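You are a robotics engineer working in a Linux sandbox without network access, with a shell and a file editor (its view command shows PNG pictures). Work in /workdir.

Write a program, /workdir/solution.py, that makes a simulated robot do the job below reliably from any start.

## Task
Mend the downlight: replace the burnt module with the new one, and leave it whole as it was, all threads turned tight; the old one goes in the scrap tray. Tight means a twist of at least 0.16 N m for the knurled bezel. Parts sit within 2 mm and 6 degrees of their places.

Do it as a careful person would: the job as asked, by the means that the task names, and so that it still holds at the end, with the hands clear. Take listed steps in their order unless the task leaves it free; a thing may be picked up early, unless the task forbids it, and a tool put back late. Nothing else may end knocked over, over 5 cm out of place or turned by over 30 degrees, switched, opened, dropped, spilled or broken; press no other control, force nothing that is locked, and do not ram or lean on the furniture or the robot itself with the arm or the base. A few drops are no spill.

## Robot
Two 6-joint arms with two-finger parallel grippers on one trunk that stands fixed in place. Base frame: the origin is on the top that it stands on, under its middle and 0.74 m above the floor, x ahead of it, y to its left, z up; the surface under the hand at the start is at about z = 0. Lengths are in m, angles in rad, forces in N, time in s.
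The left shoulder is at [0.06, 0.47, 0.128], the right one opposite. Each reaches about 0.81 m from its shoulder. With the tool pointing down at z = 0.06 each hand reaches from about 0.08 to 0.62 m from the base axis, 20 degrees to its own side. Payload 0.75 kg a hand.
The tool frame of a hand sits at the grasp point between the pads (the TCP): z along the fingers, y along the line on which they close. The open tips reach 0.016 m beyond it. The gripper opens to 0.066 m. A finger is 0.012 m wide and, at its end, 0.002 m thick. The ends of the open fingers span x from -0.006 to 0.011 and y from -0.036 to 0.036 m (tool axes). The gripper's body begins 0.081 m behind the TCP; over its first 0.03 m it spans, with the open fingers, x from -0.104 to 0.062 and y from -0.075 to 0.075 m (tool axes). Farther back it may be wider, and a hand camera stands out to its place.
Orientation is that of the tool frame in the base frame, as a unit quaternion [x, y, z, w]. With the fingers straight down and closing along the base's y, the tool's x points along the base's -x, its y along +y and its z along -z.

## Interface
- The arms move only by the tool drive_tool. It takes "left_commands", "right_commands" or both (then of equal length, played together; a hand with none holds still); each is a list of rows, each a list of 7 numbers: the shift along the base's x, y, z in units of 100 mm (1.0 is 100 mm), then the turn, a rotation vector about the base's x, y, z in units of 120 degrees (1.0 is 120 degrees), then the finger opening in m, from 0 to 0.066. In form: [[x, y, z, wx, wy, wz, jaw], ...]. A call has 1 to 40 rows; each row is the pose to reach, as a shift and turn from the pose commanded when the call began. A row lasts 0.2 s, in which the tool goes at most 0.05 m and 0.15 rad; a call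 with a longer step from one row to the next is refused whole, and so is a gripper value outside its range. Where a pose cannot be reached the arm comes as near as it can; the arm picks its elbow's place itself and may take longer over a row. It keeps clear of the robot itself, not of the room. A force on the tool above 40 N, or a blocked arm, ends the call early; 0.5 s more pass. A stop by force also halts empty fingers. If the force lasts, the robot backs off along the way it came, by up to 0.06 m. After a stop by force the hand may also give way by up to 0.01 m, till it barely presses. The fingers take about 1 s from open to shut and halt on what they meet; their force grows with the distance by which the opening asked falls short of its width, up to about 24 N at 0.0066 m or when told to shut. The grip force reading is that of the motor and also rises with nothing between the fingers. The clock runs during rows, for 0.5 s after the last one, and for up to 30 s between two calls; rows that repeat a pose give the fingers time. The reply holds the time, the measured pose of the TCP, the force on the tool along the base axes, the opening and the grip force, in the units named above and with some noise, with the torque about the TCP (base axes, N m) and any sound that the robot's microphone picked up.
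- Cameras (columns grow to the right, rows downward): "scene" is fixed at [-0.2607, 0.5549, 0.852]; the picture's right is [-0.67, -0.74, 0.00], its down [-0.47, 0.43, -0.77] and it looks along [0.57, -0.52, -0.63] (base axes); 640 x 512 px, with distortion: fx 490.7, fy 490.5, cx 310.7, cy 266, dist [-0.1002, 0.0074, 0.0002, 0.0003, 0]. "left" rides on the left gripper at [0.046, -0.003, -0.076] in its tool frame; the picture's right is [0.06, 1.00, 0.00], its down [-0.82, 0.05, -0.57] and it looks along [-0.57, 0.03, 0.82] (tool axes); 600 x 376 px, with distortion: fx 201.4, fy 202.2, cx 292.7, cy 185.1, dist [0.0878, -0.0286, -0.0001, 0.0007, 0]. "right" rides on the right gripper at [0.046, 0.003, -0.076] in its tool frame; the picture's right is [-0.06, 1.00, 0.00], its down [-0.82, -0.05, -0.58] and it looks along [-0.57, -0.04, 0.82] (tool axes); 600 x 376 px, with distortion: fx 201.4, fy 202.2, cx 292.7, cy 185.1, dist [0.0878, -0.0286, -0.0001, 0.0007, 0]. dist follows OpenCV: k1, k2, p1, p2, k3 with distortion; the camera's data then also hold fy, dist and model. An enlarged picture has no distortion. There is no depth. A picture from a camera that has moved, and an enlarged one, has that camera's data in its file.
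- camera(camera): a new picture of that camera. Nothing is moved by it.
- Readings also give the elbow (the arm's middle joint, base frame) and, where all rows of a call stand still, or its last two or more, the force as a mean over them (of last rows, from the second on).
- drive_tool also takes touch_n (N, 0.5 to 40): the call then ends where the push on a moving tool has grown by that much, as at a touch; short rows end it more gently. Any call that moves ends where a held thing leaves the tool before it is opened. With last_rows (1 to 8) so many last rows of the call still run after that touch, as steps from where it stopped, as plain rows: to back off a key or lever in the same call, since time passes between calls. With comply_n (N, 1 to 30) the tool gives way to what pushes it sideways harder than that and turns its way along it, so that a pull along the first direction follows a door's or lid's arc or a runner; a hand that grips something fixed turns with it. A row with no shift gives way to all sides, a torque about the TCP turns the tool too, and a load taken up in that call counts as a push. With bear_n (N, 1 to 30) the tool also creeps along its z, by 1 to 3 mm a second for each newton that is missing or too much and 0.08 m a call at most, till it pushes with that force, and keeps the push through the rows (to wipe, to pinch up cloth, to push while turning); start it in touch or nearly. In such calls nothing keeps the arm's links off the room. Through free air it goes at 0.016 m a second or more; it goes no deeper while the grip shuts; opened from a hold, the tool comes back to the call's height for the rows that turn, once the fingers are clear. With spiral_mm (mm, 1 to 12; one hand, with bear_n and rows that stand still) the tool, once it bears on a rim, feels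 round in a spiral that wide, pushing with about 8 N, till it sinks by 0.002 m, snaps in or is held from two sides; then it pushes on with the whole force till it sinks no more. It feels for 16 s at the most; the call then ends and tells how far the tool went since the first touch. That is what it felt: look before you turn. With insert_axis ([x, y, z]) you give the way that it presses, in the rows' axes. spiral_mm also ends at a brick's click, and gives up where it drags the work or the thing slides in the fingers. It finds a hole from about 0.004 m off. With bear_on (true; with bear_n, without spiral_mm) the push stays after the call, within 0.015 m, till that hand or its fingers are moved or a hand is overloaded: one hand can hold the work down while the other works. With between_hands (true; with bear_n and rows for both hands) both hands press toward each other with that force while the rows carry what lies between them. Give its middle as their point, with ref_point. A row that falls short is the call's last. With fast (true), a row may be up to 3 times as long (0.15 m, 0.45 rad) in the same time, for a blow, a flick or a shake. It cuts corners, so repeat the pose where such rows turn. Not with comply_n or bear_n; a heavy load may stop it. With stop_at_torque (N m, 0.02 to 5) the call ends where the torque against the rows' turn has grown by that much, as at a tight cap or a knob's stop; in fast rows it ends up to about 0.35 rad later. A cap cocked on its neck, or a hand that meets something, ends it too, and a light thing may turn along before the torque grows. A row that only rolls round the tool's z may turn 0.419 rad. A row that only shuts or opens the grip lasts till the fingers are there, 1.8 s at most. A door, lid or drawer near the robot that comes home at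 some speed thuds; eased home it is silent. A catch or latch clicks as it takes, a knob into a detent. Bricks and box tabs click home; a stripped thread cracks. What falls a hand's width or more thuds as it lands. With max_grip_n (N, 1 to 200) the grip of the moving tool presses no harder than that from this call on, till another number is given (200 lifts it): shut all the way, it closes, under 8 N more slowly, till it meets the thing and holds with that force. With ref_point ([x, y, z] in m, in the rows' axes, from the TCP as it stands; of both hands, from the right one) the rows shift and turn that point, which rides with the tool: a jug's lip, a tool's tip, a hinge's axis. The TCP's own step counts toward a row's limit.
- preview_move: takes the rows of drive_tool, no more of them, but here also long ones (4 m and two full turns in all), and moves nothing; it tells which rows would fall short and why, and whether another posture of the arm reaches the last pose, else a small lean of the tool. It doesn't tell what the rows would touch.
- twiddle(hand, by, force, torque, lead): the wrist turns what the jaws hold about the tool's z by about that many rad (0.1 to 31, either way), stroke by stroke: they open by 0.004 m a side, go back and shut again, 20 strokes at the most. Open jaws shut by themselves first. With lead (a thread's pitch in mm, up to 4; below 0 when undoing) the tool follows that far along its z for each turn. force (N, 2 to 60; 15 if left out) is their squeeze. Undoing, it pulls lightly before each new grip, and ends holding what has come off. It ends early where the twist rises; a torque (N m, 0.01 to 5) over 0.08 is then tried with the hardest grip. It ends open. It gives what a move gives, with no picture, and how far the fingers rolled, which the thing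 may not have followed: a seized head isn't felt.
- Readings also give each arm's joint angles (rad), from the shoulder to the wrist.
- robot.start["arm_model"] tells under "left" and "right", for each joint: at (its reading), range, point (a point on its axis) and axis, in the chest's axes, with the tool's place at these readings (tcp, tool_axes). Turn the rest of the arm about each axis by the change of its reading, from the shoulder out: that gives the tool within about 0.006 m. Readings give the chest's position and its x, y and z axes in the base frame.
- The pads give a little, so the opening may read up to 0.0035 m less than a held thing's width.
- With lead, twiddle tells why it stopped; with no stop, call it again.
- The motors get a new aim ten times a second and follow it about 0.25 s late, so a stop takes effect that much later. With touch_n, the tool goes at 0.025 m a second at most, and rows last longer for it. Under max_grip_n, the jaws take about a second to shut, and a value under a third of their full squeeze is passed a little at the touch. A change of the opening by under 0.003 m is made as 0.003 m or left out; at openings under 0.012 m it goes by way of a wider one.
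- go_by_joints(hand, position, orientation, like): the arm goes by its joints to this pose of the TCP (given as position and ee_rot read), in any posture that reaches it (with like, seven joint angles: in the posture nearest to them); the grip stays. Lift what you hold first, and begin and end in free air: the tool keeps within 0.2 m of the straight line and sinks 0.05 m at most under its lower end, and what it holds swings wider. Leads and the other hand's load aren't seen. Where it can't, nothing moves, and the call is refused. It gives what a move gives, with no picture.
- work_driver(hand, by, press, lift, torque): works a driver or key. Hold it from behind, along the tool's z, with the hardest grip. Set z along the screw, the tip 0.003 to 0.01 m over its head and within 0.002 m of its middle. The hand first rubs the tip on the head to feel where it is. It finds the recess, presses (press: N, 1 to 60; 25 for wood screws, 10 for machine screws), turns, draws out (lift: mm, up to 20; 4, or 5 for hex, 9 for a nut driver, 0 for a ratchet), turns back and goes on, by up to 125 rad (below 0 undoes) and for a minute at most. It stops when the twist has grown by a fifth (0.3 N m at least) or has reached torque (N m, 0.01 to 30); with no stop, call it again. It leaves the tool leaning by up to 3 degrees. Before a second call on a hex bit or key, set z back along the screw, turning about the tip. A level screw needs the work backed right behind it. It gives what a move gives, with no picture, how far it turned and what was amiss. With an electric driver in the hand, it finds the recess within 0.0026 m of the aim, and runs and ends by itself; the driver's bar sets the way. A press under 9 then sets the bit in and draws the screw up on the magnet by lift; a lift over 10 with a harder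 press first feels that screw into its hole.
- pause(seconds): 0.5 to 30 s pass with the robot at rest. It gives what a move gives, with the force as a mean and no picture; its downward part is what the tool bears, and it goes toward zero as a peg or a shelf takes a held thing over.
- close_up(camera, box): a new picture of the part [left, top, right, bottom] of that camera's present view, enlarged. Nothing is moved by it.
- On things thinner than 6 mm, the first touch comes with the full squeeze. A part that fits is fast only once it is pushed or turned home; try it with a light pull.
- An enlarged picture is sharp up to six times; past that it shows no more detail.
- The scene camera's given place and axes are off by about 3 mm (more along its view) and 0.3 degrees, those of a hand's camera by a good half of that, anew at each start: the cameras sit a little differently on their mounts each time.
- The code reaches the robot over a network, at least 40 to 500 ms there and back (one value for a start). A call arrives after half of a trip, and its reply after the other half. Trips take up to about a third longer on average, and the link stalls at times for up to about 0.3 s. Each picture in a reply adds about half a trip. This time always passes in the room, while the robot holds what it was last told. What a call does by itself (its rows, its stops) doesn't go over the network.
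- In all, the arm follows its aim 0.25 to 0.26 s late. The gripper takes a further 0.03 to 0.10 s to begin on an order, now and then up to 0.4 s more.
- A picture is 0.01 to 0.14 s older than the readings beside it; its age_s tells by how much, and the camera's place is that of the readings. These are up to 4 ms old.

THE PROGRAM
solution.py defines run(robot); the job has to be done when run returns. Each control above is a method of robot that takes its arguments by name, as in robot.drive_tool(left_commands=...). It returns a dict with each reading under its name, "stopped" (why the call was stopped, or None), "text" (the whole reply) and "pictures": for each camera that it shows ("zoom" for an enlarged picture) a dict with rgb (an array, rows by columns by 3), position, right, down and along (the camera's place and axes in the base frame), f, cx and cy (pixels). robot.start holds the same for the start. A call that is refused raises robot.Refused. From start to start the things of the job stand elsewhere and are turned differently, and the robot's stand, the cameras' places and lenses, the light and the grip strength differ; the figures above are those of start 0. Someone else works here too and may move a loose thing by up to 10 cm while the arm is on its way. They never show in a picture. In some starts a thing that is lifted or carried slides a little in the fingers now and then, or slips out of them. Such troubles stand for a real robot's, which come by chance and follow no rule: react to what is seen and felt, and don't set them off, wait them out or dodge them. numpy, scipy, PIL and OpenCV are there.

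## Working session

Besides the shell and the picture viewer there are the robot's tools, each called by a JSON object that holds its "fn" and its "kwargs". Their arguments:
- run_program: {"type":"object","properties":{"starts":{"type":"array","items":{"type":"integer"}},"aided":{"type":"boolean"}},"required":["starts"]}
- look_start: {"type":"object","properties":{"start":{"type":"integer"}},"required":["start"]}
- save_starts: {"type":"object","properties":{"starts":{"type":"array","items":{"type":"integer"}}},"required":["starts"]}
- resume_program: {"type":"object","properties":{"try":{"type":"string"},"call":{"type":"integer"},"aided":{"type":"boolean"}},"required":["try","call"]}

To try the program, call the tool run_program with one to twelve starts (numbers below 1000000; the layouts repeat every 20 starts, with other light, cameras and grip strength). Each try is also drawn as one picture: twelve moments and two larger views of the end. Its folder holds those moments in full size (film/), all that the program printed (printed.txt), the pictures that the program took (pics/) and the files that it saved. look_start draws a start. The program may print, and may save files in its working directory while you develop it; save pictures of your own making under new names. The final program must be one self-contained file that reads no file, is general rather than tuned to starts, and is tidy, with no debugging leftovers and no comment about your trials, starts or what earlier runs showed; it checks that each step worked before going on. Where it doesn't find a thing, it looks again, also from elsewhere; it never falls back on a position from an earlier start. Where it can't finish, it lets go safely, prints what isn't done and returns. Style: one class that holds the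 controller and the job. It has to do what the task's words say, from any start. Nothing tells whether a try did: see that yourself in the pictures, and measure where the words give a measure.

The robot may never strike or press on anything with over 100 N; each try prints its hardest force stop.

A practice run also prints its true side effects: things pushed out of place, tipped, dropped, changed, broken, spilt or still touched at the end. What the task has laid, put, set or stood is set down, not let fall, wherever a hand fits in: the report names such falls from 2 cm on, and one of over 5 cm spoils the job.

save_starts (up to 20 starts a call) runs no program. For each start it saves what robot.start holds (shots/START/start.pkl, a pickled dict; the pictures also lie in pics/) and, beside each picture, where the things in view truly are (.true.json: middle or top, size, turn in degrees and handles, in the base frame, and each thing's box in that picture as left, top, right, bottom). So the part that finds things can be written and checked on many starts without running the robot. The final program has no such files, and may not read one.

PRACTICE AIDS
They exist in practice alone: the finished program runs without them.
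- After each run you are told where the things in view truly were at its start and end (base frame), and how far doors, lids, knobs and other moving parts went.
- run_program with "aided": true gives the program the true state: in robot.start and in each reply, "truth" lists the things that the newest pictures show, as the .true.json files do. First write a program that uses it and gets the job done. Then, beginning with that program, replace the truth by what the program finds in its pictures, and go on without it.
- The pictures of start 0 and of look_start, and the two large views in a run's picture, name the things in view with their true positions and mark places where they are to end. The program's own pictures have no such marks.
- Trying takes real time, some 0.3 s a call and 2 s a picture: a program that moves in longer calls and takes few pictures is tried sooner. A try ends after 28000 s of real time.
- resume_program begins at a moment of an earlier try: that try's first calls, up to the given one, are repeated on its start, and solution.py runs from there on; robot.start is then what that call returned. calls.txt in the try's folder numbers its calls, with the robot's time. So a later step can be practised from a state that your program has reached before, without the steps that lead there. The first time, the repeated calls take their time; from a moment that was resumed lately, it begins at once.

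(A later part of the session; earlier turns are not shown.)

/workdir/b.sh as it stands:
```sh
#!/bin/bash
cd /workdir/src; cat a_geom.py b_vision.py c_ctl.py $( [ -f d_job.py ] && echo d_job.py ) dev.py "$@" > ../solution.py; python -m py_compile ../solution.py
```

```bash
cd /workdir; cat src/c_ctl.py
```

```text
class Mender:
    """Drives both arms and does the job. A step that goes wrong raises RuntimeError."""

    def __init__(self, robot):
        self.robot = robot
        self.state = dict(robot.start)
        self.lenses = dict(robot.start["pictures"])
        self.arms = {side: self.make_arm(side) for side in ("left", "right")}
        self.worker = None  # the arm that works at the lamp
        self.jig = None
        self.stack = [BURNT, LENS, BEZEL]  # what sits on the lamp, from the bottom up
        self.loose = {}  # by name: each thing on the bench, and its pose

    # ------------------------------------------------------------ readings

    def make_arm(self, side):
        model = self.state["arm_model"][side]
        chest = pose_of(self.state["chest position"], self.state["chest axes"])
        arm = SimpleNamespace(
            side=side, zero=np.array(model["at"])[JOINTS], limits=np.array(model["range"])[JOINTS],
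            points=place(chest, np.array(model["point"])[JOINTS]),
            axes=unit(np.array(model["axis"])[JOINTS] @ chest[:3, :3].T),
            tool=chest @ pose_of(model["tcp"], model["tool_axes"]),
            errors=np.zeros(len(ARM_ERRORS)), doubt=np.diag(ARM_ERRORS ** 2), slack=np.zeros(6),
            jaw=OPEN, part=None, held=None)
        arm.shoulder, arm.q = arm.points[1], arm.zero.copy()
        arm.mount = inv(arm.tool) @ camera_pose(self.lenses[side])
        arm.aim = inverse(arm, tool_pose(place(arm.tool, PADS) + 0.008 * UP, heading_of(arm.tool)), arm.q)
        return arm

    def ask(self, control, **arguments):
        try:
            reply = getattr(self.robot, control)(**arguments)
        except self.robot.Refused as refusal:
            raise RuntimeError(f"the robot refused: {refusal}") from refusal
        self.state.update(reply)
        for side, arm in self.arms.items():
            if side + "_position" in reply:
                pose = frame(reply[side + "_position"], Rotation.from_quat(reply[side + "_ee_rot"]).as_rotvec())
                arm.q = inverse(arm, pose, np.array(reply[side + "_joint angles"])[JOINTS])
        return reply

    def hand(self, arm):
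        return true_tool(arm, arm.q, arm.errors)

    def other(self, arm):
        return self.arms["left" if arm.side == "right" else "right"]

    def push(self, arm):
        """The upward force on a hand."""
        return self.state[arm.side + "_contact_force"][2]

    def holds(self, arm, part):
        return arm.jaw == 0 and abs(self.state[arm.side + "_grip_width"] - 2 * part.radius + 0.0015) < 0.004

    def bearing(self, arm, point):
        return np.arctan2(point[1] - arm.shoulder[1], point[0] - arm.shoulder[0])

    def joints_for(self, arm, pose, near=None):
        """The joint readings at which the tool truly has this pose."""
        q = near
        if near is None:
            bearing = self.bearing(arm, pose[:3, 3])
            q = np.array([bearing, 0.1, 1.7, 0, 1.3, wrap(bearing - heading_of(pose))])
        q = inverse(arm, shifted(pose, -arm.errors[18:]), q)
        return q - arm.errors[:6] - arm.errors[6:12] * forward(arm, q)[1][2]

    # ------------------------------------------------------------ moving

    def drive(self, arm, aims, **options):
        """Play joint aims as rows, keeping track of the aim and of each joint's slack; tells if a stop ended it."""
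        aims = [aim for a, b in zip([arm.aim, *aims], aims) for aim in short_steps(arm, a, b)]
        for first in range(0, len(aims), 40):
            path, before = np.array([arm.aim, *aims[first:first + 40]]), arm.q
            start, *poses = (forward(arm, aim)[0] for aim in path)
            rows = [[*(pose - start)[:3, 3] * 10, *turn_of(pose @ inv(start)) / np.radians(120), arm.jaw]
                    for pose in poses]
            reply = self.ask("drive_tool", **{arm.side + "_commands": np.array(rows).tolist()}, **options)
            moved = arm.q - before
            if reply["stopped"]:
                path = np.concatenate([np.linspace(a, b, 20) for a, b in zip(path, path[1:])])
                path = path[:norm(path - (arm.aim + moved), axis=1).argmin() + 1]
            if len(rows) == 1:
                slack = np.clip(arm.slack + path[-1] - arm.aim - moved, -PLAY, PLAY)
                arm.slack = np.where(np.abs(moved) > 0.003, np.sign(moved) * PLAY, slack)
            else:
                for step in np.diff(path, axis=0):
                    arm.slack = np.clip(arm.slack + step, -PLAY, PLAY)
            arm.aim = path[-1]
            if reply["stopped"]:
                if not options:
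                    raise RuntimeError(reply["stopped"])
                return True
        return False

    def follow(self, arm, path):
        """Lead the joints along a path, with each aim ahead of its joint by the joint's play."""
        aims, slack, last = [], arm.slack, arm.q
        for q in path:
            slack, last = np.clip(slack + 4 * (q - last), -PLAY, PLAY), q
            aims.append(arm.aim + q - arm.q + slack - arm.slack)
        self.drive(arm, aims)

    def travel(self, arm, goal, height=None):
        """Go straight to a tool pose; height, if given, tells how high to be at each point of the way."""
        start, end = self.hand(arm), self.joints_for(arm, goal)
        shift, tilt = (goal - start)[:3, 3], swing(start[:3, 2], goal[:3, 2])
        swept = max(norm(tilt), abs(end[0] - arm.q[0])) + abs(end[5] - arm.q[5])
        count = int(max(norm(shift) / (0.02 if arm.part else 0.03), swept / 0.11)) + 1
        path, q = [], arm.q
        for share in np.arange(1, count + 1) / count:
            pose = frame(turn=tilt * share) @ start
            pose[:3, 3] = start[:3, 3] + shift * share
            if height:
                pose[2, 3] = height(pose[:3, 3])
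            q = self.joints_for(arm, pose, q)
            path.append(np.r_[q[:5], arm.q[5] + (end[5] - arm.q[5]) * share])
        self.follow(arm, path)

    def obstacles(self):
        """Middle, radius and height of each thing that is known to stand on the bench."""
        things = [(pose[:3, 3], thing.radius, thing.height) for thing, pose in self.loose.values()]
        if self.jig is not None:
            top = self.stack[-1].seat + self.stack[-1].height if self.stack else NEW.entry
            things += [(self.jig[:3, 3], 0.03, top), (self.jig[:3, 3], 0.055, 0.035)]
        return things

    def hop(self, arm, goal):
        """Go to a tool pose, rising over whatever stands in the way."""
        ends = self.hand(arm)[:3, 3], goal[:3, 3]
        below, least = (norm(arm.held[:3, 3]), 0.02) if arm.part else (0.018, 0.065)

        def height(point):
            over = [top + 0.015 - max(0, apart(point, middle) - radius - 0.045)
                    for middle, radius, top in self.obstacles()]
            return max(below + max(least, *over), *(end[2] - apart(point, end) for end in ends))

        if apart(*ends) > 0.015:
            if height(ends[0]) > ends[0][2] + 0.003:
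                self.rise(arm, height(ends[0]) - ends[0][2])
            self.travel(arm, goal, height)
            if height(ends[1]) < ends[1][2] + 0.003:
                return
        self.travel(arm, goal)

    def rise(self, arm, by):
        self.travel(arm, shifted(self.hand(arm), UP * by))

    def rest(self, arm):
        """Take a hand out of the way, to its own side."""
        goal = tool_pose((0.27, arm.shoulder[1], 0.26), 0)
        if apart(self.hand(arm)[:3, 3], goal[:3, 3]) > 0.05:
            if self.hand(arm)[2, 3] < 0.14:
                self.rise(arm, 0.15 - self.hand(arm)[2, 3])
            self.travel(arm, goal)

    def nudge(self, arm, shift, point=PADS):
        """Shift a point that rides with the tool by a little, allowing for the play in the joints."""
        pose, jac = forward(arm, arm.q)
        effect = jac[:3] - np.cross(pose[:3, :3] @ point, jac[3:].T).T
        aim, aim_jac = forward(arm, arm.aim)
        share = np.linalg.solve(aim_jac, np.eye(6)[:, :3])
        free = -0.8 * (PLAY + arm.slack), 0.8 * (PLAY - arm.slack)
        order = np.zeros(3)
        for gain in [1] + [0.8] * 7:
            turns = share @ order
            order = order + gain * (shift - effect @ (turns - np.clip(turns, *free)))
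        order *= min(1, 0.04 / (norm(order) + 1e-9))
        self.drive(arm, [inverse(arm, shifted(aim, order), arm.aim)])

    def settle(self, arm, goal, point=PADS, within=0.0005):
        """Nudge a point of the tool until it is at a goal."""
        for _ in range(12):
            error = goal - place(self.hand(arm), point)
            if norm(error[:2]) < within and abs(error[2]) < 0.001:
                return
            self.nudge(arm, error * (0.8, 0.8, 0.6 if abs(error[2]) > 0.001 else 0), point)
        if norm(goal - place(self.hand(arm), point)) > 0.004:
            raise RuntimeError("the hand does not get to its place")

    def creep(self, arm, goal, point=PADS, pace=0.004):
        """Take a point of the tool up or down the vertical through a goal until it is there or meets something.

        Tells how far short it is."""
        here = place(self.hand(arm), point)
        way, free = np.sign(goal[2] - here[2]), np.inf
        for _ in range(40):
            step = min(pace, way * (goal[2] - here[2]))
            if step < 0.0006:
                break
            self.nudge(arm, np.r_[(goal - here)[:2], way * step], point)
            before, here = here, place(self.hand(arm), point)
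            stalled, against = way * (here - before)[2] < 0.6 * step, -way * self.push(arm)
            if against - free > (5 if stalled else 10):
                break
            if not stalled or free == np.inf:
                free = against
        return way * (goal[2] - here[2])

    def roll(self, arm, angle, pace=0.4, **options):
        """Turn the last joint alone; a positive angle screws a thread in."""
        count = int(abs(angle) / pace) + 1
        return self.drive(arm, [arm.aim + np.eye(6)[5] * angle * k / count for k in range(1, count + 1)], **options)

    def grip(self, arm, opening):
        arm.jaw = opening
        self.drive(arm, [arm.aim])

    # ------------------------------------------------------------ looking

    def look(self, camera, centre=None, radius=0.0):
        """A view from a camera: the whole picture, or enlarged round a ball."""
        lens, arm = self.lenses[camera], self.arms.get(camera)
        if centre is None:
            picture = self.ask("camera", camera=camera)["pictures"][camera]
        else:
            pose = true_camera(arm, arm.q, arm.errors) if arm else camera_pose(lens)
            corners = place(inv(pose), centre) + radius * np.vstack([np.eye(3), -np.eye(3)])
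            pixels, size = project(lens, corners), np.array(np.shape(lens["rgb"])[1::-1])
            half = size * np.clip((np.ptp(pixels, axis=0) / size).max(), 1 / 6, 1) / 2
            middle = np.clip((pixels.min(0) + pixels.max(0)) / 2, half, size - half)
            box = np.r_[middle - half, middle + half].round().astype(int).tolist()
            picture = self.ask("close_up", camera=camera, box=box)["pictures"]["zoom"]
        pose = camera_pose(picture)
        if arm:
            arm.q = inverse(arm, pose @ inv(arm.mount), arm.q)
            pose = true_camera(arm, arm.q, arm.errors)
        return make_view(picture, pose)

    def correct(self, arm, view, found, known, leeway):
        """Correct an arm's model by a thing that it sees, whose pose is known within some leeway.

        Gives the thing's pose as the corrected arm sees it, or None if the two don't agree."""
        seen = inv(view.pose) @ found.pose

        def misfit(errors):
            return twist_of(inv(true_camera(arm, arm.q, errors) @ seen) @ known)

        errors, noise = arm.errors, 2 * found.spread + np.diag(np.square(leeway))
        for _ in range(3):
            miss = misfit(errors)
            jac = np.stack([(misfit(errors + 1e-5 * e) - miss) / 1e-5 for e in np.eye(len(errors))], 1)
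            weight, miss = inv(jac @ arm.doubt @ jac.T + noise), miss + jac @ (arm.errors - errors)
            gain = arm.doubt @ jac.T @ weight
            errors = arm.errors - gain @ miss
        if miss @ weight @ miss > 80:
            return None
        arm.errors, arm.doubt = errors, arm.doubt - gain @ jac @ arm.doubt
        return true_camera(arm, arm.q, errors) @ seen

    def spy(self, thing, cameras):
        """A thing's rough pose from the first of some cameras that shows it plainly."""
        for camera in cameras:
            score, pose = search(self.look(camera), thing)
            if score > thing.sure:
                return pose
        return None

    def find(self, thing, cameras=("scene", "left", "right")):
        """Look for a thing on the bench, and go on looking from other places if it doesn't show."""
        pose = self.spy(thing, cameras)
        for x, y in ((0.27, 0.3), (0.27, 0.12), (0.2, 0.45)):
            for arm in self.arms.values():
                if pose is None and not arm.part and not self.other(arm).part:
                    self.rest(self.other(arm))
                    self.rest(arm)
                    pose = self.spy(thing, ["scene"])
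                    if pose is None:
                        self.travel(arm, tool_pose((x, y * np.sign(arm.shoulder[1]), 0.24), 0, -0.2))
                        pose = self.spy(thing, [arm.side])
        if pose is None:
            raise RuntimeError(f"the {thing.name} is nowhere to be seen")
        if thing is not LAMP:
            self.loose[thing.name] = thing, pose
        return pose

    def inspect(self, arm, part, guess, margin=0.014):
        """A close look at a part that should be near a pose."""
        middle = place(guess, UP * part.height / 2)
        view = self.look(arm.side, middle, np.hypot(part.radius, part.height / 2) + margin)
        pitches = (frame(middle, self.hand(arm)[:3, 1] * pitch) @ frame(-middle) for pitch in (0, 0.15, -0.15))
        return view, measure(view, [pitch @ guess for pitch in pitches], part, 70)

    def check_hold(self, arm):
        """Measure how the part lies in the hand."""
        for _ in range(2):
            if not self.holds(arm, arm.part):
                break
            _, found = self.inspect(arm, arm.part, self.hand(arm) @ arm.held, 0.007)
            if found:
                arm.held = inv(self.hand(arm)) @ found.pose
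                return
        raise RuntimeError(f"the {arm.part.name} is not in the hand as it should be")

    def on_lamp(self, arm, part, height=None):
        """A part's pose in the jig's frame, if it is seen there."""
        guess = self.jig @ frame(UP * (height or part.seat), UP * np.pi / 2)
        _, found = self.inspect(arm, part, guess, 0.007)
        return inv(self.jig) @ found.pose if found else None
```

```bash
cd /workdir; cat src/d_job.py; cat src/dev.py; cat src/x4.py; cat src/x5.py
```

```text
    # ------------------------------------------------------------ getting ready

    def survey(self):
        """Find the things, and choose the arm that works at the lamp."""
        rough = self.find(LAMP)
        view = self.look("scene", rough[:3, 3] + 0.04 * UP, 0.1)
        found = fit(view, slide(view, rough, lamp_outline, 60), lamp_outline, (0.02, 0.02, 0.02, 1e-4, 1e-4, 0.15),
                    (20, 12, 6, 3))
        self.jig = frame(rough[:3, 3], UP * yaw_of(found.pose if found.share > 0.4 else rough))
        self.worker = self.arms["left" if rough[1, 3] > -0.025 else "right"]
        self.rest(self.other(self.worker))

    def sight_jig(self, arm, outline, rough=False):
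        """Correct an arm's model by a look at the jig."""
        view = self.look(arm.side, self.jig[:3, 3] + 0.04 * UP, 0.09 if rough else 0.065)
        pose = slide(view, self.jig, outline, 70) if rough else self.jig
        found = fit(view, pose, outline, reaches=(20, 12, 6, 3, 3) if rough else (8, 4, 3))
        if found.share < 0.5 or found.count < 100:
            return False
        return self.correct(arm, view, found, self.jig, [1e-4] * 3 + [1e-3] * 3) is not None

    def calibrate(self):
        """Learn the working arm's errors by looking at the jig from several sides."""
        arm, middle = self.worker, self.jig[:3, 3]
        bearing, sightings = self.bearing(arm, middle), 0
        for heading, lean, offset in 2 * [
                (0, 0.2, (-0.02, 0, 0.16)), (0, 0.3, (0, 0, 0.125)), (0.8, 0.4, (-0.05, -0.05, 0.14)),
                (-0.8, 0.4, (-0.05, 0.05, 0.14)), (-2, 0, (0, 0, 0.125)), (2, 0, (0, 0, 0.125)), (0, 0, (0, 0, 0.125))]:
            margin = 0 if sightings else 0.01
            self.travel(arm, tool_pose(place(frame(middle + margin * UP, UP * bearing), offset), bearing + heading, lean))
            if (sightings and self.sight_jig(arm, lamp_outline)) or self.sight_jig(arm, lamp_outline, rough=True):
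                sightings += 1
            if sightings >= 6 and heading == lean == 0:
                return
        raise RuntimeError("the hand's camera does not make out the jig")

    # ------------------------------------------------------------ taking and setting down

    def free_spot(self, arm, relay):
        """A bare place on the bench near the lamp; for a relay, one that both arms reach."""
        spots, middle = grid((0.13, 0.4), (-0.35, 0.35), 0.01), self.jig[:3, 3]
        cost = apart(spots, middle) + 0.3 * (1 - coverage(self.look("scene"), "green", spots, np.vstack(
            [ring(0.02, 0), ring(0.05, 0)])))
        limits = [apart(spots, middle) - 0.13, middle[0] - 0.02 - spots[:, 0], apart(spots, np.zeros(3)) - 0.17]
        limits += [apart(spots, pose[:3, 3]) - thing.radius - 0.07 for thing, pose in self.loose.values()]
        for user in self.arms.values() if relay else [arm]:
            limits += [REACH - 0.02 - apart(spots, user.shoulder), apart(spots, user.shoulder) - 0.24]
        if not relay:
            cost += 0.5 * np.maximum(0, REACH - apart(spots, self.other(arm).shoulder))
        return spots[(cost - 30 * np.minimum(0, limits).sum(0)).argmin()]

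    def pin_turn(self, pose):
        """The least turn that brings a module's holes in line with the pins."""
        return wrap(yaw_of(self.jig) + np.pi / 2 - yaw_of(pose), np.pi)

    def best_heading(self, arm, part, view, pose):
        """The way to face when taking a part: with room for the fingers, and easy to seat from."""
        point, bearing = pose[:3, 3], self.bearing(arm, pose[:3, 3])
        headings = bearing + np.linspace(-1.9, 1.9, 39)
        cost = 0.1 * (headings - bearing) ** 2
        cost += 30 * np.maximum(0, apart(point, arm.shoulder) - REACH + 0.02 - 0.06 * np.cos(headings - bearing))
        if part is NEW and arm is self.worker:
            cost += 0.5 * wrap(headings + self.pin_turn(pose) - self.bearing(arm, self.jig[:3, 3]), np.pi) ** 2
        fingers = patch([0.005, 0.012], part.radius + np.array([0.009, 0.014, 0.019]), 0.005)
        for k, heading in enumerate(headings):
            room = place(frame(turn=UP * heading), fingers)
            cost[k] += 4 * max(0, coverage(view, "pale blue red", point[None], room)[0] - 0.05)
        return headings[cost.argmin()]

    def approach(self, arm, part):
        """Hover over a part on the bench, following it if it has been moved; gives its pose and the way to face."""
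        pose = self.loose[part.name][1]
        heading = self.bearing(arm, pose[:3, 3])
        for attempt in range(6):
            point = pose[:3, 3] * (1, 1, 0)
            if apart(point, arm.shoulder) > REACH + 0.04:
                raise RuntimeError(f"the {part.name} is out of reach")
            self.hop(arm, tool_pose(point + UP * max(0.072, part.height + 0.022), heading, LEAN))
            view, found = self.inspect(arm, part, pose, 0.022)
            upright = found and frame(found.pose[:3, 3] * (1, 1, 0), UP * yaw_of(found.pose))
            pose = found and self.correct(arm, view, found, upright, (1, 1, 4e-4, 4e-3, 4e-3, 1))
            if pose is None:
                del self.loose[part.name]
                pose = self.find(part, (arm.side, "scene"))
                continue
            self.loose[part.name] = part, pose
            better = self.best_heading(arm, part, view, found.pose) if attempt < 3 else heading
            if apart(pose[:3, 3], point) < 0.012 and abs(better - heading) < 0.35:
                return pose, better
            heading = better
        raise RuntimeError(f"the {part.name} cannot be made out from close by")

    def grasp(self, arm, part, pose, heading):
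        """Come down round a part and shut the fingers on it."""
        goal = place(pose, UP * part.hold)
        self.travel(arm, tool_pose(goal + UP * (part.height - part.hold + 0.012), heading, LEAN))
        if self.creep(arm, goal, pace=0.007) > 0.003:
            raise RuntimeError(f"the fingers meet something on their way to the {part.name}")
        self.settle(arm, goal, within=0.0008)
        self.grip(arm, 0)
        if not self.holds(arm, part):
            raise RuntimeError(f"the fingers missed the {part.name}")
        arm.part, arm.held = part, inv(self.hand(arm)) @ pose

    def take_from_bench(self, arm, part):
        arm.jaw = min(OPEN, 2 * part.radius + 0.017)
        pose, heading = self.approach(arm, part)
        self.grasp(arm, part, frame(pose[:3, 3] * (1, 1, 0), UP * yaw_of(pose)), heading)
        del self.loose[part.name]
        self.check_hold(arm)
        self.rise(arm, 0.02)

    def take_from_lamp(self, arm, part):
        middle = self.jig[:3, 3]
        arm.jaw, bearing = OPEN, self.bearing(arm, middle)
        self.hop(arm, tool_pose(middle + UP * (part.seat + part.height + 0.022), bearing, LEAN))
        seen = self.on_lamp(arm, part)
        if seen is None:
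            raise RuntimeError(f"the {part.name} is not seen on the lamp")
        self.grasp(arm, part, self.jig @ seen, bearing)
        foot = arm.held[:3, 3]
        clear = place(self.hand(arm), foot) * (1, 1, 0) + UP * (part.entry + 0.005)
        if self.creep(arm, clear, foot) > 0.004:
            self.creep(arm, self.jig[:3, 3] + UP * seen[2, 3], foot)
            self.let_go(arm)
            raise RuntimeError(f"the {part.name} does not come off the lamp")
        self.stack.remove(part)

    def carrying(self, arm, point, turn=0.0):
        """The tool pose that has the held part upright with its foot at a point, turned by an angle."""
        yaw = yaw_of(self.hand(arm) @ arm.held) + turn
        return frame(point, UP * yaw) @ inv(arm.held)

    def carry_to(self, arm, point, heading=None):
        """Carry the held part to a point, facing the given way or away from the shoulder."""
        heading = self.bearing(arm, point) if heading is None else heading
        self.hop(arm, self.carrying(arm, point, heading - heading_of(self.carrying(arm, point))))
        self.check_hold(arm)

    def let_go(self, arm):
        """Open the fingers and rise clear of what they held."""
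        part, arm.part = arm.part, None
        self.grip(arm, min(OPEN, 2 * part.radius + 0.014) if part else OPEN)
        pads = place(self.hand(arm), PADS)
        self.creep(arm, pads + UP * (part.height - part.hold + 0.006 if part else 0.02), pace=0.008)
        self.rise(arm, 0.016)

    def set_down(self, arm, point):
        """Lower the held part on to a level surface and let it go."""
        self.carry_to(arm, point + 0.014 * UP)
        if self.creep(arm, point - UP * (0 if arm is self.worker else 0.004), arm.held[:3, 3]) > 0.012:
            raise RuntimeError(f"something is in the way of the {arm.part.name}")
        part, pose = arm.part, self.hand(arm) @ arm.held
        self.let_go(arm)
        self.loose[part.name] = part, frame(pose[:3, 3] * (1, 1, 0), UP * yaw_of(pose))

    def scrap(self, arm):
        """Lay the held module in the tray."""
        for _ in range(4):
            tray = self.loose[TRAY.name][1]
            self.carry_to(arm, tray[:3, 3] + 0.06 * UP)
            if apart(self.find(TRAY, (arm.side, "scene"))[:3, 3], tray[:3, 3]) < 0.015:
                self.set_down(arm, self.loose[TRAY.name][1][:3, 3] + 0.004 * UP)
                _, found = self.inspect(arm, BURNT, self.loose[BURNT.name][1])
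                if not found:
                    raise RuntimeError("the burnt module is not seen in the tray")
                return
        raise RuntimeError("the scrap tray is not found under the hand")

    def seat(self, arm):
        """Put the held part in its place on the lamp."""
        part, middle = arm.part, self.jig[:3, 3]
        for offset in (0, 0, 0), (0, 0, 0), *ring(0.001, 0, 4):
            for _ in range(3):
                heading = self.bearing(arm, middle)
                if part is NEW:
                    fitting = self.carrying(arm, middle, self.pin_turn(self.hand(arm) @ arm.held))
                    heading += wrap(heading_of(fitting) - heading, np.pi)
                self.carry_to(arm, middle + UP * (part.entry + 0.016), heading)
                pose = self.hand(arm) @ arm.held
                if tilt_of(pose) < 0.02 and (part is not NEW or abs(self.pin_turn(pose)) < 0.02):
                    break
                self.rise(arm, 0.008)
            foot = arm.held[:3, 3]
            self.creep(arm, middle + offset + UP * (part.entry + 0.003), foot)
            self.settle(arm, middle + offset + UP * (part.entry + 0.003), foot, 0.0004)
            if self.creep(arm, middle + offset + UP * part.seat, foot, 0.003) < 0.0022:
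                break
            self.creep(arm, middle + UP * (part.entry + 0.008), foot)
            self.rise(arm, 0.015)
            self.check_hold(arm)
        else:
            raise RuntimeError(f"the {part.name} does not go home")
        self.stack.append(part)
        self.let_go(arm)
        seen = self.on_lamp(arm, part)
        if (seen is None or norm(seen[:2, 3]) > 0.0016 or abs(seen[2, 3] - part.seat) > 0.0013 or tilt_of(seen) > 0.05
                or (part is NEW and abs(self.pin_turn(self.jig @ seen)) > 0.08)):
            raise RuntimeError(f"the {part.name} does not sit right")

    def bring(self, part, goal):
        """Take a part to the bench, the tray or the lamp, by way of the other arm if need be."""
        for _ in range(8):
            arm = taker = self.worker
            try:
                if goal == "tray":
                    tray = self.loose[TRAY.name][1][:3, 3]
                    taker = min(self.arms.values(), key=lambda arm: apart(tray, arm.shoulder))
                holder = next((arm for arm in self.arms.values() if arm.part), None)
                if holder:
                    arm = holder
                elif part in self.stack:
                    self.rest(self.other(arm))
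                    self.take_from_lamp(arm, part)
                else:
                    pose = self.loose[part.name][1] if part.name in self.loose else self.find(part)
                    if goal == "bench":
                        return
                    arm = taker if apart(pose[:3, 3], taker.shoulder) < REACH else self.other(taker)
                    self.rest(self.other(arm))
                    self.take_from_bench(arm, part)
                if goal == "bench" or arm is not taker:
                    self.set_down(arm, self.free_spot(arm, relay=goal != "bench"))
                    continue
                return self.seat(arm) if goal == "lamp" else self.scrap(arm)
            except RuntimeError as trouble:
                print(f"{part.name}: {trouble}")
                self.recover(arm)
        raise RuntimeError(f"the {part.name} could not be brought to the {goal}")

    def recover(self, arm):
        """Get a hand back into free air after a mishap."""
        self.ask("pause", seconds=1)
        if arm.part and self.holds(arm, arm.part):
            self.rise(arm, 0.015)
        else:
            arm.part = None
            self.let_go(arm)

    # ------------------------------------------------------------ the thread

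    def clasp(self, arm, height, roll):
        """Take the bezel on the lamp with the hand upright and its last joint at an angle."""
        goal = self.jig[:3, 3] + UP * (height + BEZEL.hold)
        heading = self.bearing(arm, goal) - roll
        arm.jaw = OPEN
        if apart(place(self.hand(arm), PADS), goal) > 0.003 or place(self.hand(arm), PADS)[2] > goal[2] + 0.01:
            self.hop(arm, tool_pose(goal + 0.04 * UP, self.bearing(arm, goal)))
            self.roll(arm, roll - arm.q[5])
            self.travel(arm, tool_pose(goal + 0.03 * UP, heading))
            self.creep(arm, goal, pace=0.007)
        else:
            self.roll(arm, roll - arm.q[5])
            if tilt_of(self.hand(arm) @ DOWN) > 0.017:
                self.travel(arm, tool_pose(goal, heading))
        self.settle(arm, goal)
        self.grip(arm, 0)
        if not self.holds(arm, BEZEL):
            raise RuntimeError("the fingers missed the bezel")

    def bezel_height(self, arm, guess):
        for _ in range(3):
            seen = self.on_lamp(arm, BEZEL, guess)
            if seen is not None:
                return seen[2, 3]
            self.roll(arm, -np.sign(arm.q[5]) * 0.8)
        raise RuntimeError("the bezel is not seen on the lamp")

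    def unscrew(self):
        """Turn the bezel out until it stops rising."""
        arm, height = self.worker, TIGHT_HEIGHT
        for _ in range(8):
            self.clasp(arm, height, ROLL_LIMIT)
            self.roll(arm, -2 * ROLL_LIMIT, 0.2)
            self.grip(arm, OPEN)
            self.roll(arm, ROLL_LIMIT)
            before, height = height, self.bezel_height(arm, height + 0.001)
            if height > BEZEL.seat - 0.001 and height - before < 0.0009:
                self.let_go(arm)
                return
        raise RuntimeError("the bezel does not come loose")

import pickle
from PIL import Image
np.set_printoptions(precision=2, suppress=True, linewidth=170)
PARTS={p.name:p for p in (LAMP,TRAY,BEZEL,LENS,BURNT,NEW)}
class Dev(Mender):
    def __init__(s, robot, load=None):
        s.log=[]; s.views=[]; s.n=0; s.depth=0
        if load:
            d=pickle.loads(__import__('base64').b64decode(load)); s.__dict__.update(d); s.robot=robot; s.state=dict(robot.start); s.depth=0
            s.stack=[PARTS[n] for n in s.stack]; s.loose={n:(PARTS[n],p) for n,p in s.loose.items()}
            for a in s.arms.values(): a.part=a.part and PARTS[a.part]
            for k,l in s.lenses.items(): l['rgb']=np.zeros(l['rgb'],np.uint8)
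            s.ask('pause',seconds=.5)
        else: super().__init__(robot)
    def p(s,*a): print(f'{s.n:3d} {s.state.get("clock",0):5.0f}'+'  '*s.depth,*a)
    def ask(s, control, **a):
        r=super().ask(control, **a); s.n+=1
        s.log.append((control,a,{k:v for k,v in r.items() if k not in('pictures','text')}))
        x=[l for l in r['text'].split('\n') if l and not l.startswith(('left','right','chest','clock')) and control in('drive_tool','pause')]
        if x: s.p('>>',x)
        return r
    def mark(s,name):
        import copy
        d={k:v for k,v in s.__dict__.items() if k not in('robot','state','log','views','stack','loose','arms','worker')}
        d['arms']={k:SimpleNamespace(**{**vars(a),'part':a.part and a.part.name}) for k,a in s.arms.items()}; d['worker']=s.worker and d['arms'][s.worker.side]
        d['stack']=[p.name for p in s.stack]; d['loose']={n:p for n,(_,p) in s.loose.items()}
        d['lenses']={k:{**l,'rgb':np.shape(l['rgb'])} for k,l in s.lenses.items()}
        open(f'mark_{name}.txt','w').write(__import__('base64').b64encode(pickle.dumps(d)).decode()); s.p('MARK',name,'call',s.n)
    def look(s,camera,centre=None,radius=0.):
        v=super().look(camera,centre,radius); s.views.append(dict(n=s.n,tag=camera,pic={k:x for k,x in v.lens.items() if k!='rgb'},pose=v.pose,jig=s.jig)); return v
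    def inspect(s,arm,part,guess,margin=.014):
        v,f=super().inspect(arm,part,guess,margin); s.views[-1].update(part=part.name,guess=guess,found=f and f.pose)
        s.p('inspect',part.name,None if not f else f'share {f.share:.2f} n {f.count} at {(f.pose[:3,3]-s.jig[:3,3])*1e3} tilt {np.degrees(f.pose[:2,2])} yaw {np.degrees(yaw_of(f.pose)):.1f} d {(f.pose-guess)[:3,3]*1e3}'); return v,f
    def correct(s,arm,view,found,known,leeway):
        h=s.hand(arm); r=super().correct(arm,view,found,known,leeway); s.p('correct',r is not None,f'share {found.share:.2f} n {found.count}',twist_of(inv(h)@s.hand(arm))*1e3); return r
    def spy(s,thing,cameras):
        r=super().spy(thing,cameras); s.p('spy',thing.name,cameras,None if r is None else (r[:2,3]*1e3,round(np.degrees(yaw_of(r))))); return r
    def nudge(s,arm,shift,point=PADS):
        super().nudge(arm,shift,point); s.say(arm,'. %5.1f'%(shift[2]*1e3),point)
    def grip(s,arm,o): super().grip(arm,o); s.say(arm,'grip')
    def roll(s,arm,angle,pace=.4,**o): r=super().roll(arm,angle,pace,**o); s.say(arm,'roll %.2f'%angle); return r
    def travel(s,arm,goal,height=None): super().travel(arm,goal,height); s.say(arm,'travel err %s'%((s.hand(arm)-goal)[:3,3]*1e3).round(1))
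    def say(s,arm,t='',point=PADS):
        T=s.hand(arm); h=arm.side; P=T@arm.held if arm.part else T
        s.p(t,h[0],((place(T,point)-(0 if s.jig is None else s.jig[:3,3]))*1e3).round(1),'tilt',np.degrees(P[:2,2]).round(1),'q6 %.2f'%arm.q[5],'F',s.state[h+'_contact_force'],'M',s.state[h+'_ft_torque'],'w',s.state[h+'_grip_width'])
    def save(s): pickle.dump(s.log,open('log.pkl','wb')); pickle.dump(s.views,open('views.pkl','wb'))
def traced(name):
    def f(s,*a,**k):
        s.p(name.upper(),*[getattr(x,'name',None) or getattr(x,'side',None) or (x if isinstance(x,(str,float)) else x*1e3 if np.shape(x)==(3,) else '') for x in a]); s.depth+=1
        try: return getattr(Mender,name)(s,*a,**k)
        finally: s.depth-=1
    setattr(Dev,name,f)
for n_ in 'survey calibrate approach grasp take_from_bench take_from_lamp let_go set_down scrap seat bring recover clasp unscrew tighten find rest settle creep'.split(): traced(n_)
def run(robot):
    s=Dev(robot)
    try:
        s.survey(); s.p('jig',s.jig[:3,3],np.degrees(yaw_of(s.jig))); s.find(TRAY); s.find(NEW); s.calibrate(); s.mark('cal')
        s.unscrew(); s.mark('free')
        for k,(p,g) in enumerate([(BEZEL,'bench'),(LENS,'bench'),(BURNT,'tray'),(NEW,'lamp'),(LENS,'lamp'),(BEZEL,'lamp')]):
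            s.bring(p,g); s.mark(f's{k}')
    finally: s.save()
def run(robot):
    s=Dev(robot,MARK)
    try:
        a=s.worker; h=.0535
        for k in range(6):
            s.clasp(a,h,-ROLL_LIMIT)
            left=(h-.0485)/.0016*2*np.pi
            if left<6.5:
                s.mark('last')
                s.roll(a,max(.1,left-1.5),.2)
                while a.q[5]<2.8:
                    s.roll(a,.06)
                    if abs(s.state['right_ft_torque'][2])>1.2: break
                s.grip(a,OPEN); s.roll(a,-a.q[5]); h=s.bezel_height(a,.0485); s.p(s.truth('knurled bezel'))
                if h<.0487: break
                continue
            for i in range(4): s.roll(a,1.4,.2)
            s.grip(a,OPEN); s.roll(a,-2.8); h=s.bezel_height(a,h-.001); s.p(s.truth('knurled bezel'))
    finally: s.save()
```

```bash
cd /workdir; sed -i "s/; s.p(s.truth('knurled bezel'))//" src/x5.py; cat src/x5.py; echo "MARK='$(cat runs/021_start0/mark_s5.txt)'" > src/mark.py; ./b.sh mark.py x5.py; ls runs/021_start0; tail -30 runs/021_start0/printed.txt
```

```text
def run(robot):
    s=Dev(robot,MARK)
    try:
        a=s.worker; h=.0535
        for k in range(6):
            s.clasp(a,h,-ROLL_LIMIT)
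            left=(h-.0485)/.0016*2*np.pi
            if left<6.5:
                s.mark('last')
                s.roll(a,max(.1,left-1.5),.2)
                while a.q[5]<2.8:
                    s.roll(a,.06)
                    if abs(s.state['right_ft_torque'][2])>1.2: break
                s.grip(a,OPEN); s.roll(a,-a.q[5]); h=s.bezel_height(a,.0485)
                if h<.0487: break
                continue
            for i in range(4): s.roll(a,1.4,.2)
            s.grip(a,OPEN); s.roll(a,-2.8); h=s.bezel_height(a,h-.001)
    finally: s.save()
calls.txt
film
film.png
log.pkl
mark_cal.txt
mark_free.txt
mark_s0.txt
mark_s1.txt
mark_s2.txt
mark_s3.txt
mark_s4.txt
mark_s5.txt
pics
printed.txt
solution.py
views.pkl
304   322     CREEP right [ 368.75 -153.13   53.  ] [ 4.54 -0.11 37.02] 0.003
305   323       .  -3.0 r [ 0.4  0.3 97.7] tilt [-0.5 -0.4] q6 0.00 F [0.1, 0.7, 1.4] M [-0.04, 0.03, 0.0] w 0.0556
306   323       .  -3.0 r [-0.2 -0.4 94. ] tilt [-0.5 -0.4] q6 0.00 F [0.4, 0.4, 0.4] M [-0.03, 0.05, 0.02] w 0.0556
307   324       .  -3.0 r [ 0.   0.4 90.5] tilt [-0.6 -0.5] q6 0.01 F [0.3, 0.8, 0.8] M [-0.04, 0.03, 0.06] w 0.0556
308   325       .  -3.0 r [ 0.1  0.  86.6] tilt [-0.6 -0.5] q6 0.01 F [0.5, -0.4, 0.7] M [-0.08, 0.03, 0.0] w 0.0556
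309   326       .  -3.0 r [-0.1  0.1 84.3] tilt [-0.6 -0.5] q6 0.01 F [0.2, 0.0, 0.7] M [-0.05, 0.06, 0.09] w 0.0556
310   327       .  -3.0 r [-0.4 -0.4 80.8] tilt [-0.5 -0.5] q6 0.00 F [0.3, 0.4, 0.0] M [-0.04, 0.0, 0.05] w 0.0556
311   327       .  -3.0 r [ 0.3  0.4 77.4] tilt [-0.5 -0.5] q6 0.00 F [0.7, 0.1, 0.6] M [-0.05, 0.02, 0.04] w 0.0556
312   328       .  -3.0 r [-0.1 -0.1 75.3] tilt [-0.6 -0.5] q6 0.01 F [-0.3, 0.2, -0.1] M [-0.09, 0.01, -0.04] w 0.0556
313   329       .  -3.0 r [ 0.1  0.4 72.2] tilt [-0.6 -0.5] q6 0.01 F [0.4, 1.0, 0.7] M [-0.05, 0.04, -0.03] w 0.0556
314   330       .  -3.0 r [-0.4 -0.3 69.1] tilt [-0.6 -0.5] q6 0.01 F [-0.2, 0.9, 0.8] M [-0.09, 0.06, -0.02] w 0.0556
315   331       .  -3.0 r [ 0.1 -0.4 65.7] tilt [-0.6 -0.5] q6 0.01 F [-1.5, 0.7, 0.6] M [-0.04, -0.01, -0.06] w 0.0556
316   332       .  -3.0 r [ 0.7  0.2 62.7] tilt [-0.5 -0.4] q6 0.00 F [0.9, -0.2, 0.8] M [-0.05, 0.01, 0.0] w 0.0556
317   332       .  -3.0 r [-0.1 -0.5 60. ] tilt [-0.6 -0.5] q6 0.00 F [1.7, 1.3, -0.3] M [-0.06, 0.06, 0.05] w 0.0556
318   333       .  -3.0 r [ 0.1  0.  56.9] tilt [-0.6 -0.5] q6 0.00 F [0.2, 0.0, 0.5] M [-0.02, 0.04, 0.03] w 0.0556
319   334       .  -3.0 r [-0.   0.4 53.8] tilt [-0.5 -0.5] q6 0.01 F [0.2, -0.2, 3.0] M [0.02, 0.12, 0.0] w 0.0556
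320   335       .  -0.8 r [-0.   0.3 53.8] tilt [-0.5 -0.5] q6 0.01 F [0.1, -0.7, 5.6] M [0.0, 0.12, 0.04] w 0.0556
321   336       .  -0.8 r [-0.1  0.4 53.7] tilt [-0.5 -0.7] q6 0.00 F [-0.2, 0.5, 7.1] M [-0.03, 0.08, -0.04] w 0.0556
322   336       .  -0.7 r [ 0.   0.4 53.7] tilt [-0.5 -0.6] q6 -0.00 F [-1.5, -1.4, 7.7] M [-0.08, 0.12, -0.02] w 0.0556
323   337       .  -0.7 r [ 0.   0.4 53.7] tilt [-0.5 -0.6] q6 -0.00 F [-1.9, -0.7, 8.3] M [-0.06, 0.09, -0.03] w 0.0556
323   337     LET_GO right
324   338       grip r [-1.5 -2.4 76.1] tilt [10.1 10. ] q6 0.00 F [-0.2, 0.2, 0.6] M [0.01, 0.0, -0.04] w 0.0655
324   338       CREEP right [ 367.23 -155.56  106.58]
325   339         .   8.0 r [-1.6 -2.6 84.6] tilt [9.2 9. ] q6 0.00 F [-1.9, -1.1, -0.8] M [0.0, 0.0, -0.04] w 0.0655
326   340         .   8.0 r [-1.9 -2.9 92.2] tilt [8.8 8.6] q6 0.00 F [0.8, 0.0, -2.0] M [0.03, 0.0, -0.01] w 0.0655
327   341         .   8.0 r [-1.1 -2.3 99.7] tilt [8.8 8.5] q6 0.00 F [-0.5, -0.1, -1.7] M [-0.01, 0.0, 0.01] w 0.0655
328   341         .   6.9 r [ -1.2  -3.  107.3] tilt [8.9 8.6] q6 0.00 F [0.8, 0.1, -1.3] M [0.02, -0.01, 0.06] w 0.0655
329   342       travel err [0.6 1.3 0.3] r [ -0.6  -1.7 123.6] tilt [9.  8.5] q6 0.01 F [0.4, -0.4, -2.4] M [0.03, -0.02, 0.08] w 0.0655
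330   342     inspect bezel share 0.78 n 186 at [-0.16 -0.19 53.54] tilt [0.26 0.11] yaw 90.2 d [-0.16 -0.19  0.54]
330   342 MARK s5 call 330
```

{"fn": "resume_program", "kwargs": {"try": "021_start0", "call": 330}}

```text
start 0: the program crashed; ended at 488 s after 139 calls; force stops 1, the hardest at 49 N; side effects: wr bezel is still touched; picture: runs/023_start0/film.png
truly, at the start (base frame, m): new module middle [0.236, -0.304, 0.008], turned 68.0 degrees; frosted lens middle [0.367, -0.15, 0.091], turned -90.0 degrees; knurled bezel middle [0.367, -0.15, 0.074], turned -90.0 degrees; scrap tray top [0.357, 0.135, 0.004], turned -87.0 degrees; leaflet middle [0.551, -0.249, 0.133], turned -87.0 degrees; screw holder middle [0.267, 0.71, 0.008], turned -90.0 degrees; scrap tray middle [0.357, 0.135, 0.018], turned -87.0 degrees
truly, at the end (base frame, m): frosted lens middle [0.367, -0.15, 0.091], turned -89.0 degrees; knurled bezel middle [0.367, -0.15, 0.075], turned 144.0 degrees; burnt module middle [0.369, 0.122, 0.012], turned -61.0 degrees; scrap tray top [0.357, 0.135, 0.004], turned -87.0 degrees; leaflet middle [0.551, -0.249, 0.133], turned -87.0 degrees; scrap tray middle [0.357, 0.135, 0.018], turned -87.0 degrees; screw holder middle [0.267, 0.71, 0.008], turned -90.0 degrees
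.0473
459   479 roll 0.06 r [ 14.8 -14.9  73.5] tilt [ 0.9 -0.9] q6 -1.57 F [6.4, -7.4, 7.5] M [0.06, 0.22, 0.33] w 0.046
460   480 roll 0.06 r [ 15.3 -16.9  73.8] tilt [ 0.9 -1.3] q6 -1.51 F [4.7, -9.3, 3.7] M [0.12, 0.14, 0.36] w 0.0453
461   481 roll 0.06 r [ 15.3 -21.1  73.4] tilt [ 0.5 -1.9] q6 -1.45 F [2.8, -12.5, 5.5] M [0.25, 0.05, 0.19] w 0.0406
462   482 roll 0.06 r [ 15.2 -22.8  73.3] tilt [ 0.3 -2.2] q6 -1.40 F [-0.1, -15.4, 9.2] M [0.21, 0.07, 0.35] w 0.0391
463   483 roll 0.06 r [ 14.5 -25.1  73.2] tilt [ 0.1 -2.4] q6 -1.33 F [-0.7, -16.9, 11.0] M [0.24, 0.08, 0.31] w 0.0369
464   484 roll 0.06 r [ 13.9 -27.1  73.4] tilt [-0.1 -2.5] q6 -1.29 F [-3.5, -21.7, 10.8] M [0.37, 0.05, 0.49] w 0.0358
465   484 roll 0.06 r [ 12.1 -29.7  73. ] tilt [-0.5 -3.1] q6 -1.22 F [-7.6, -23.9, 13.4] M [0.44, -0.06, 0.41] w 0.0319
466   485 roll 0.06 r [ 11.3 -31.   73.3] tilt [-0.7 -3.2] q6 -1.17 F [-7.7, -25.8, 14.4] M [0.45, -0.11, 0.65] w 0.0301
467   486 roll 0.06 r [  9.4 -33.6  73.2] tilt [-1.1 -3.6] q6 -1.11 F [-12.3, -28.9, 12.6] M [0.54, -0.16, 0.61] w 0.0266
468   487 roll 0.06 r [  8.1 -35.2  73.1] tilt [-1.4 -4.2] q6 -1.04 F [-16.2, -30.6, 15.5] M [0.69, -0.21, 0.66] w 0.0241
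469   488 >> ['stops so far: 1, the hardest at 49 N', 'stopped in row 1 (right hand): the force on the tool passed its limit at 49 N (the readings are from after the stop); the commanded pose is now the measured one']
Traceback (most recent call last):
  File "solution.py", line 1134, in run
    s.roll(a,.06)
    ~~~~~~^^^^^^^
  File "solution.py", line 1109, in roll
    def roll(s,arm,angle,pace=.4,**o): r=super().roll(arm,angle,pace,**o); s.say(arm,'roll %.2f'%angle); return r
                                         ~~~~~~~~~~~~^^^^^^^^^^^^^^^^^^^^
  File "solution.py", line 689, in roll
    return self.drive(arm, [arm.aim + np.eye(6)[5] * angle * k / count for k in range(1, count + 1)], **options)
           ~~~~~~~~~~^^^^^^^^^^^^^^^^^^^^^^^^^^^^^^^^^^^^^^^^^^^^^^^^^^^^^^^^^^^^^^^^^^^^^^^^^^^^^^^^^^^^^^^^^^^
  File "solution.py", line 578, in drive
    raise RuntimeError(reply["stopped"])
RuntimeError: stopped in row 1 (right hand): the force on the tool passed its limit at 49 N (the readings are from after the stop); the commanded pose is now the measured one
```

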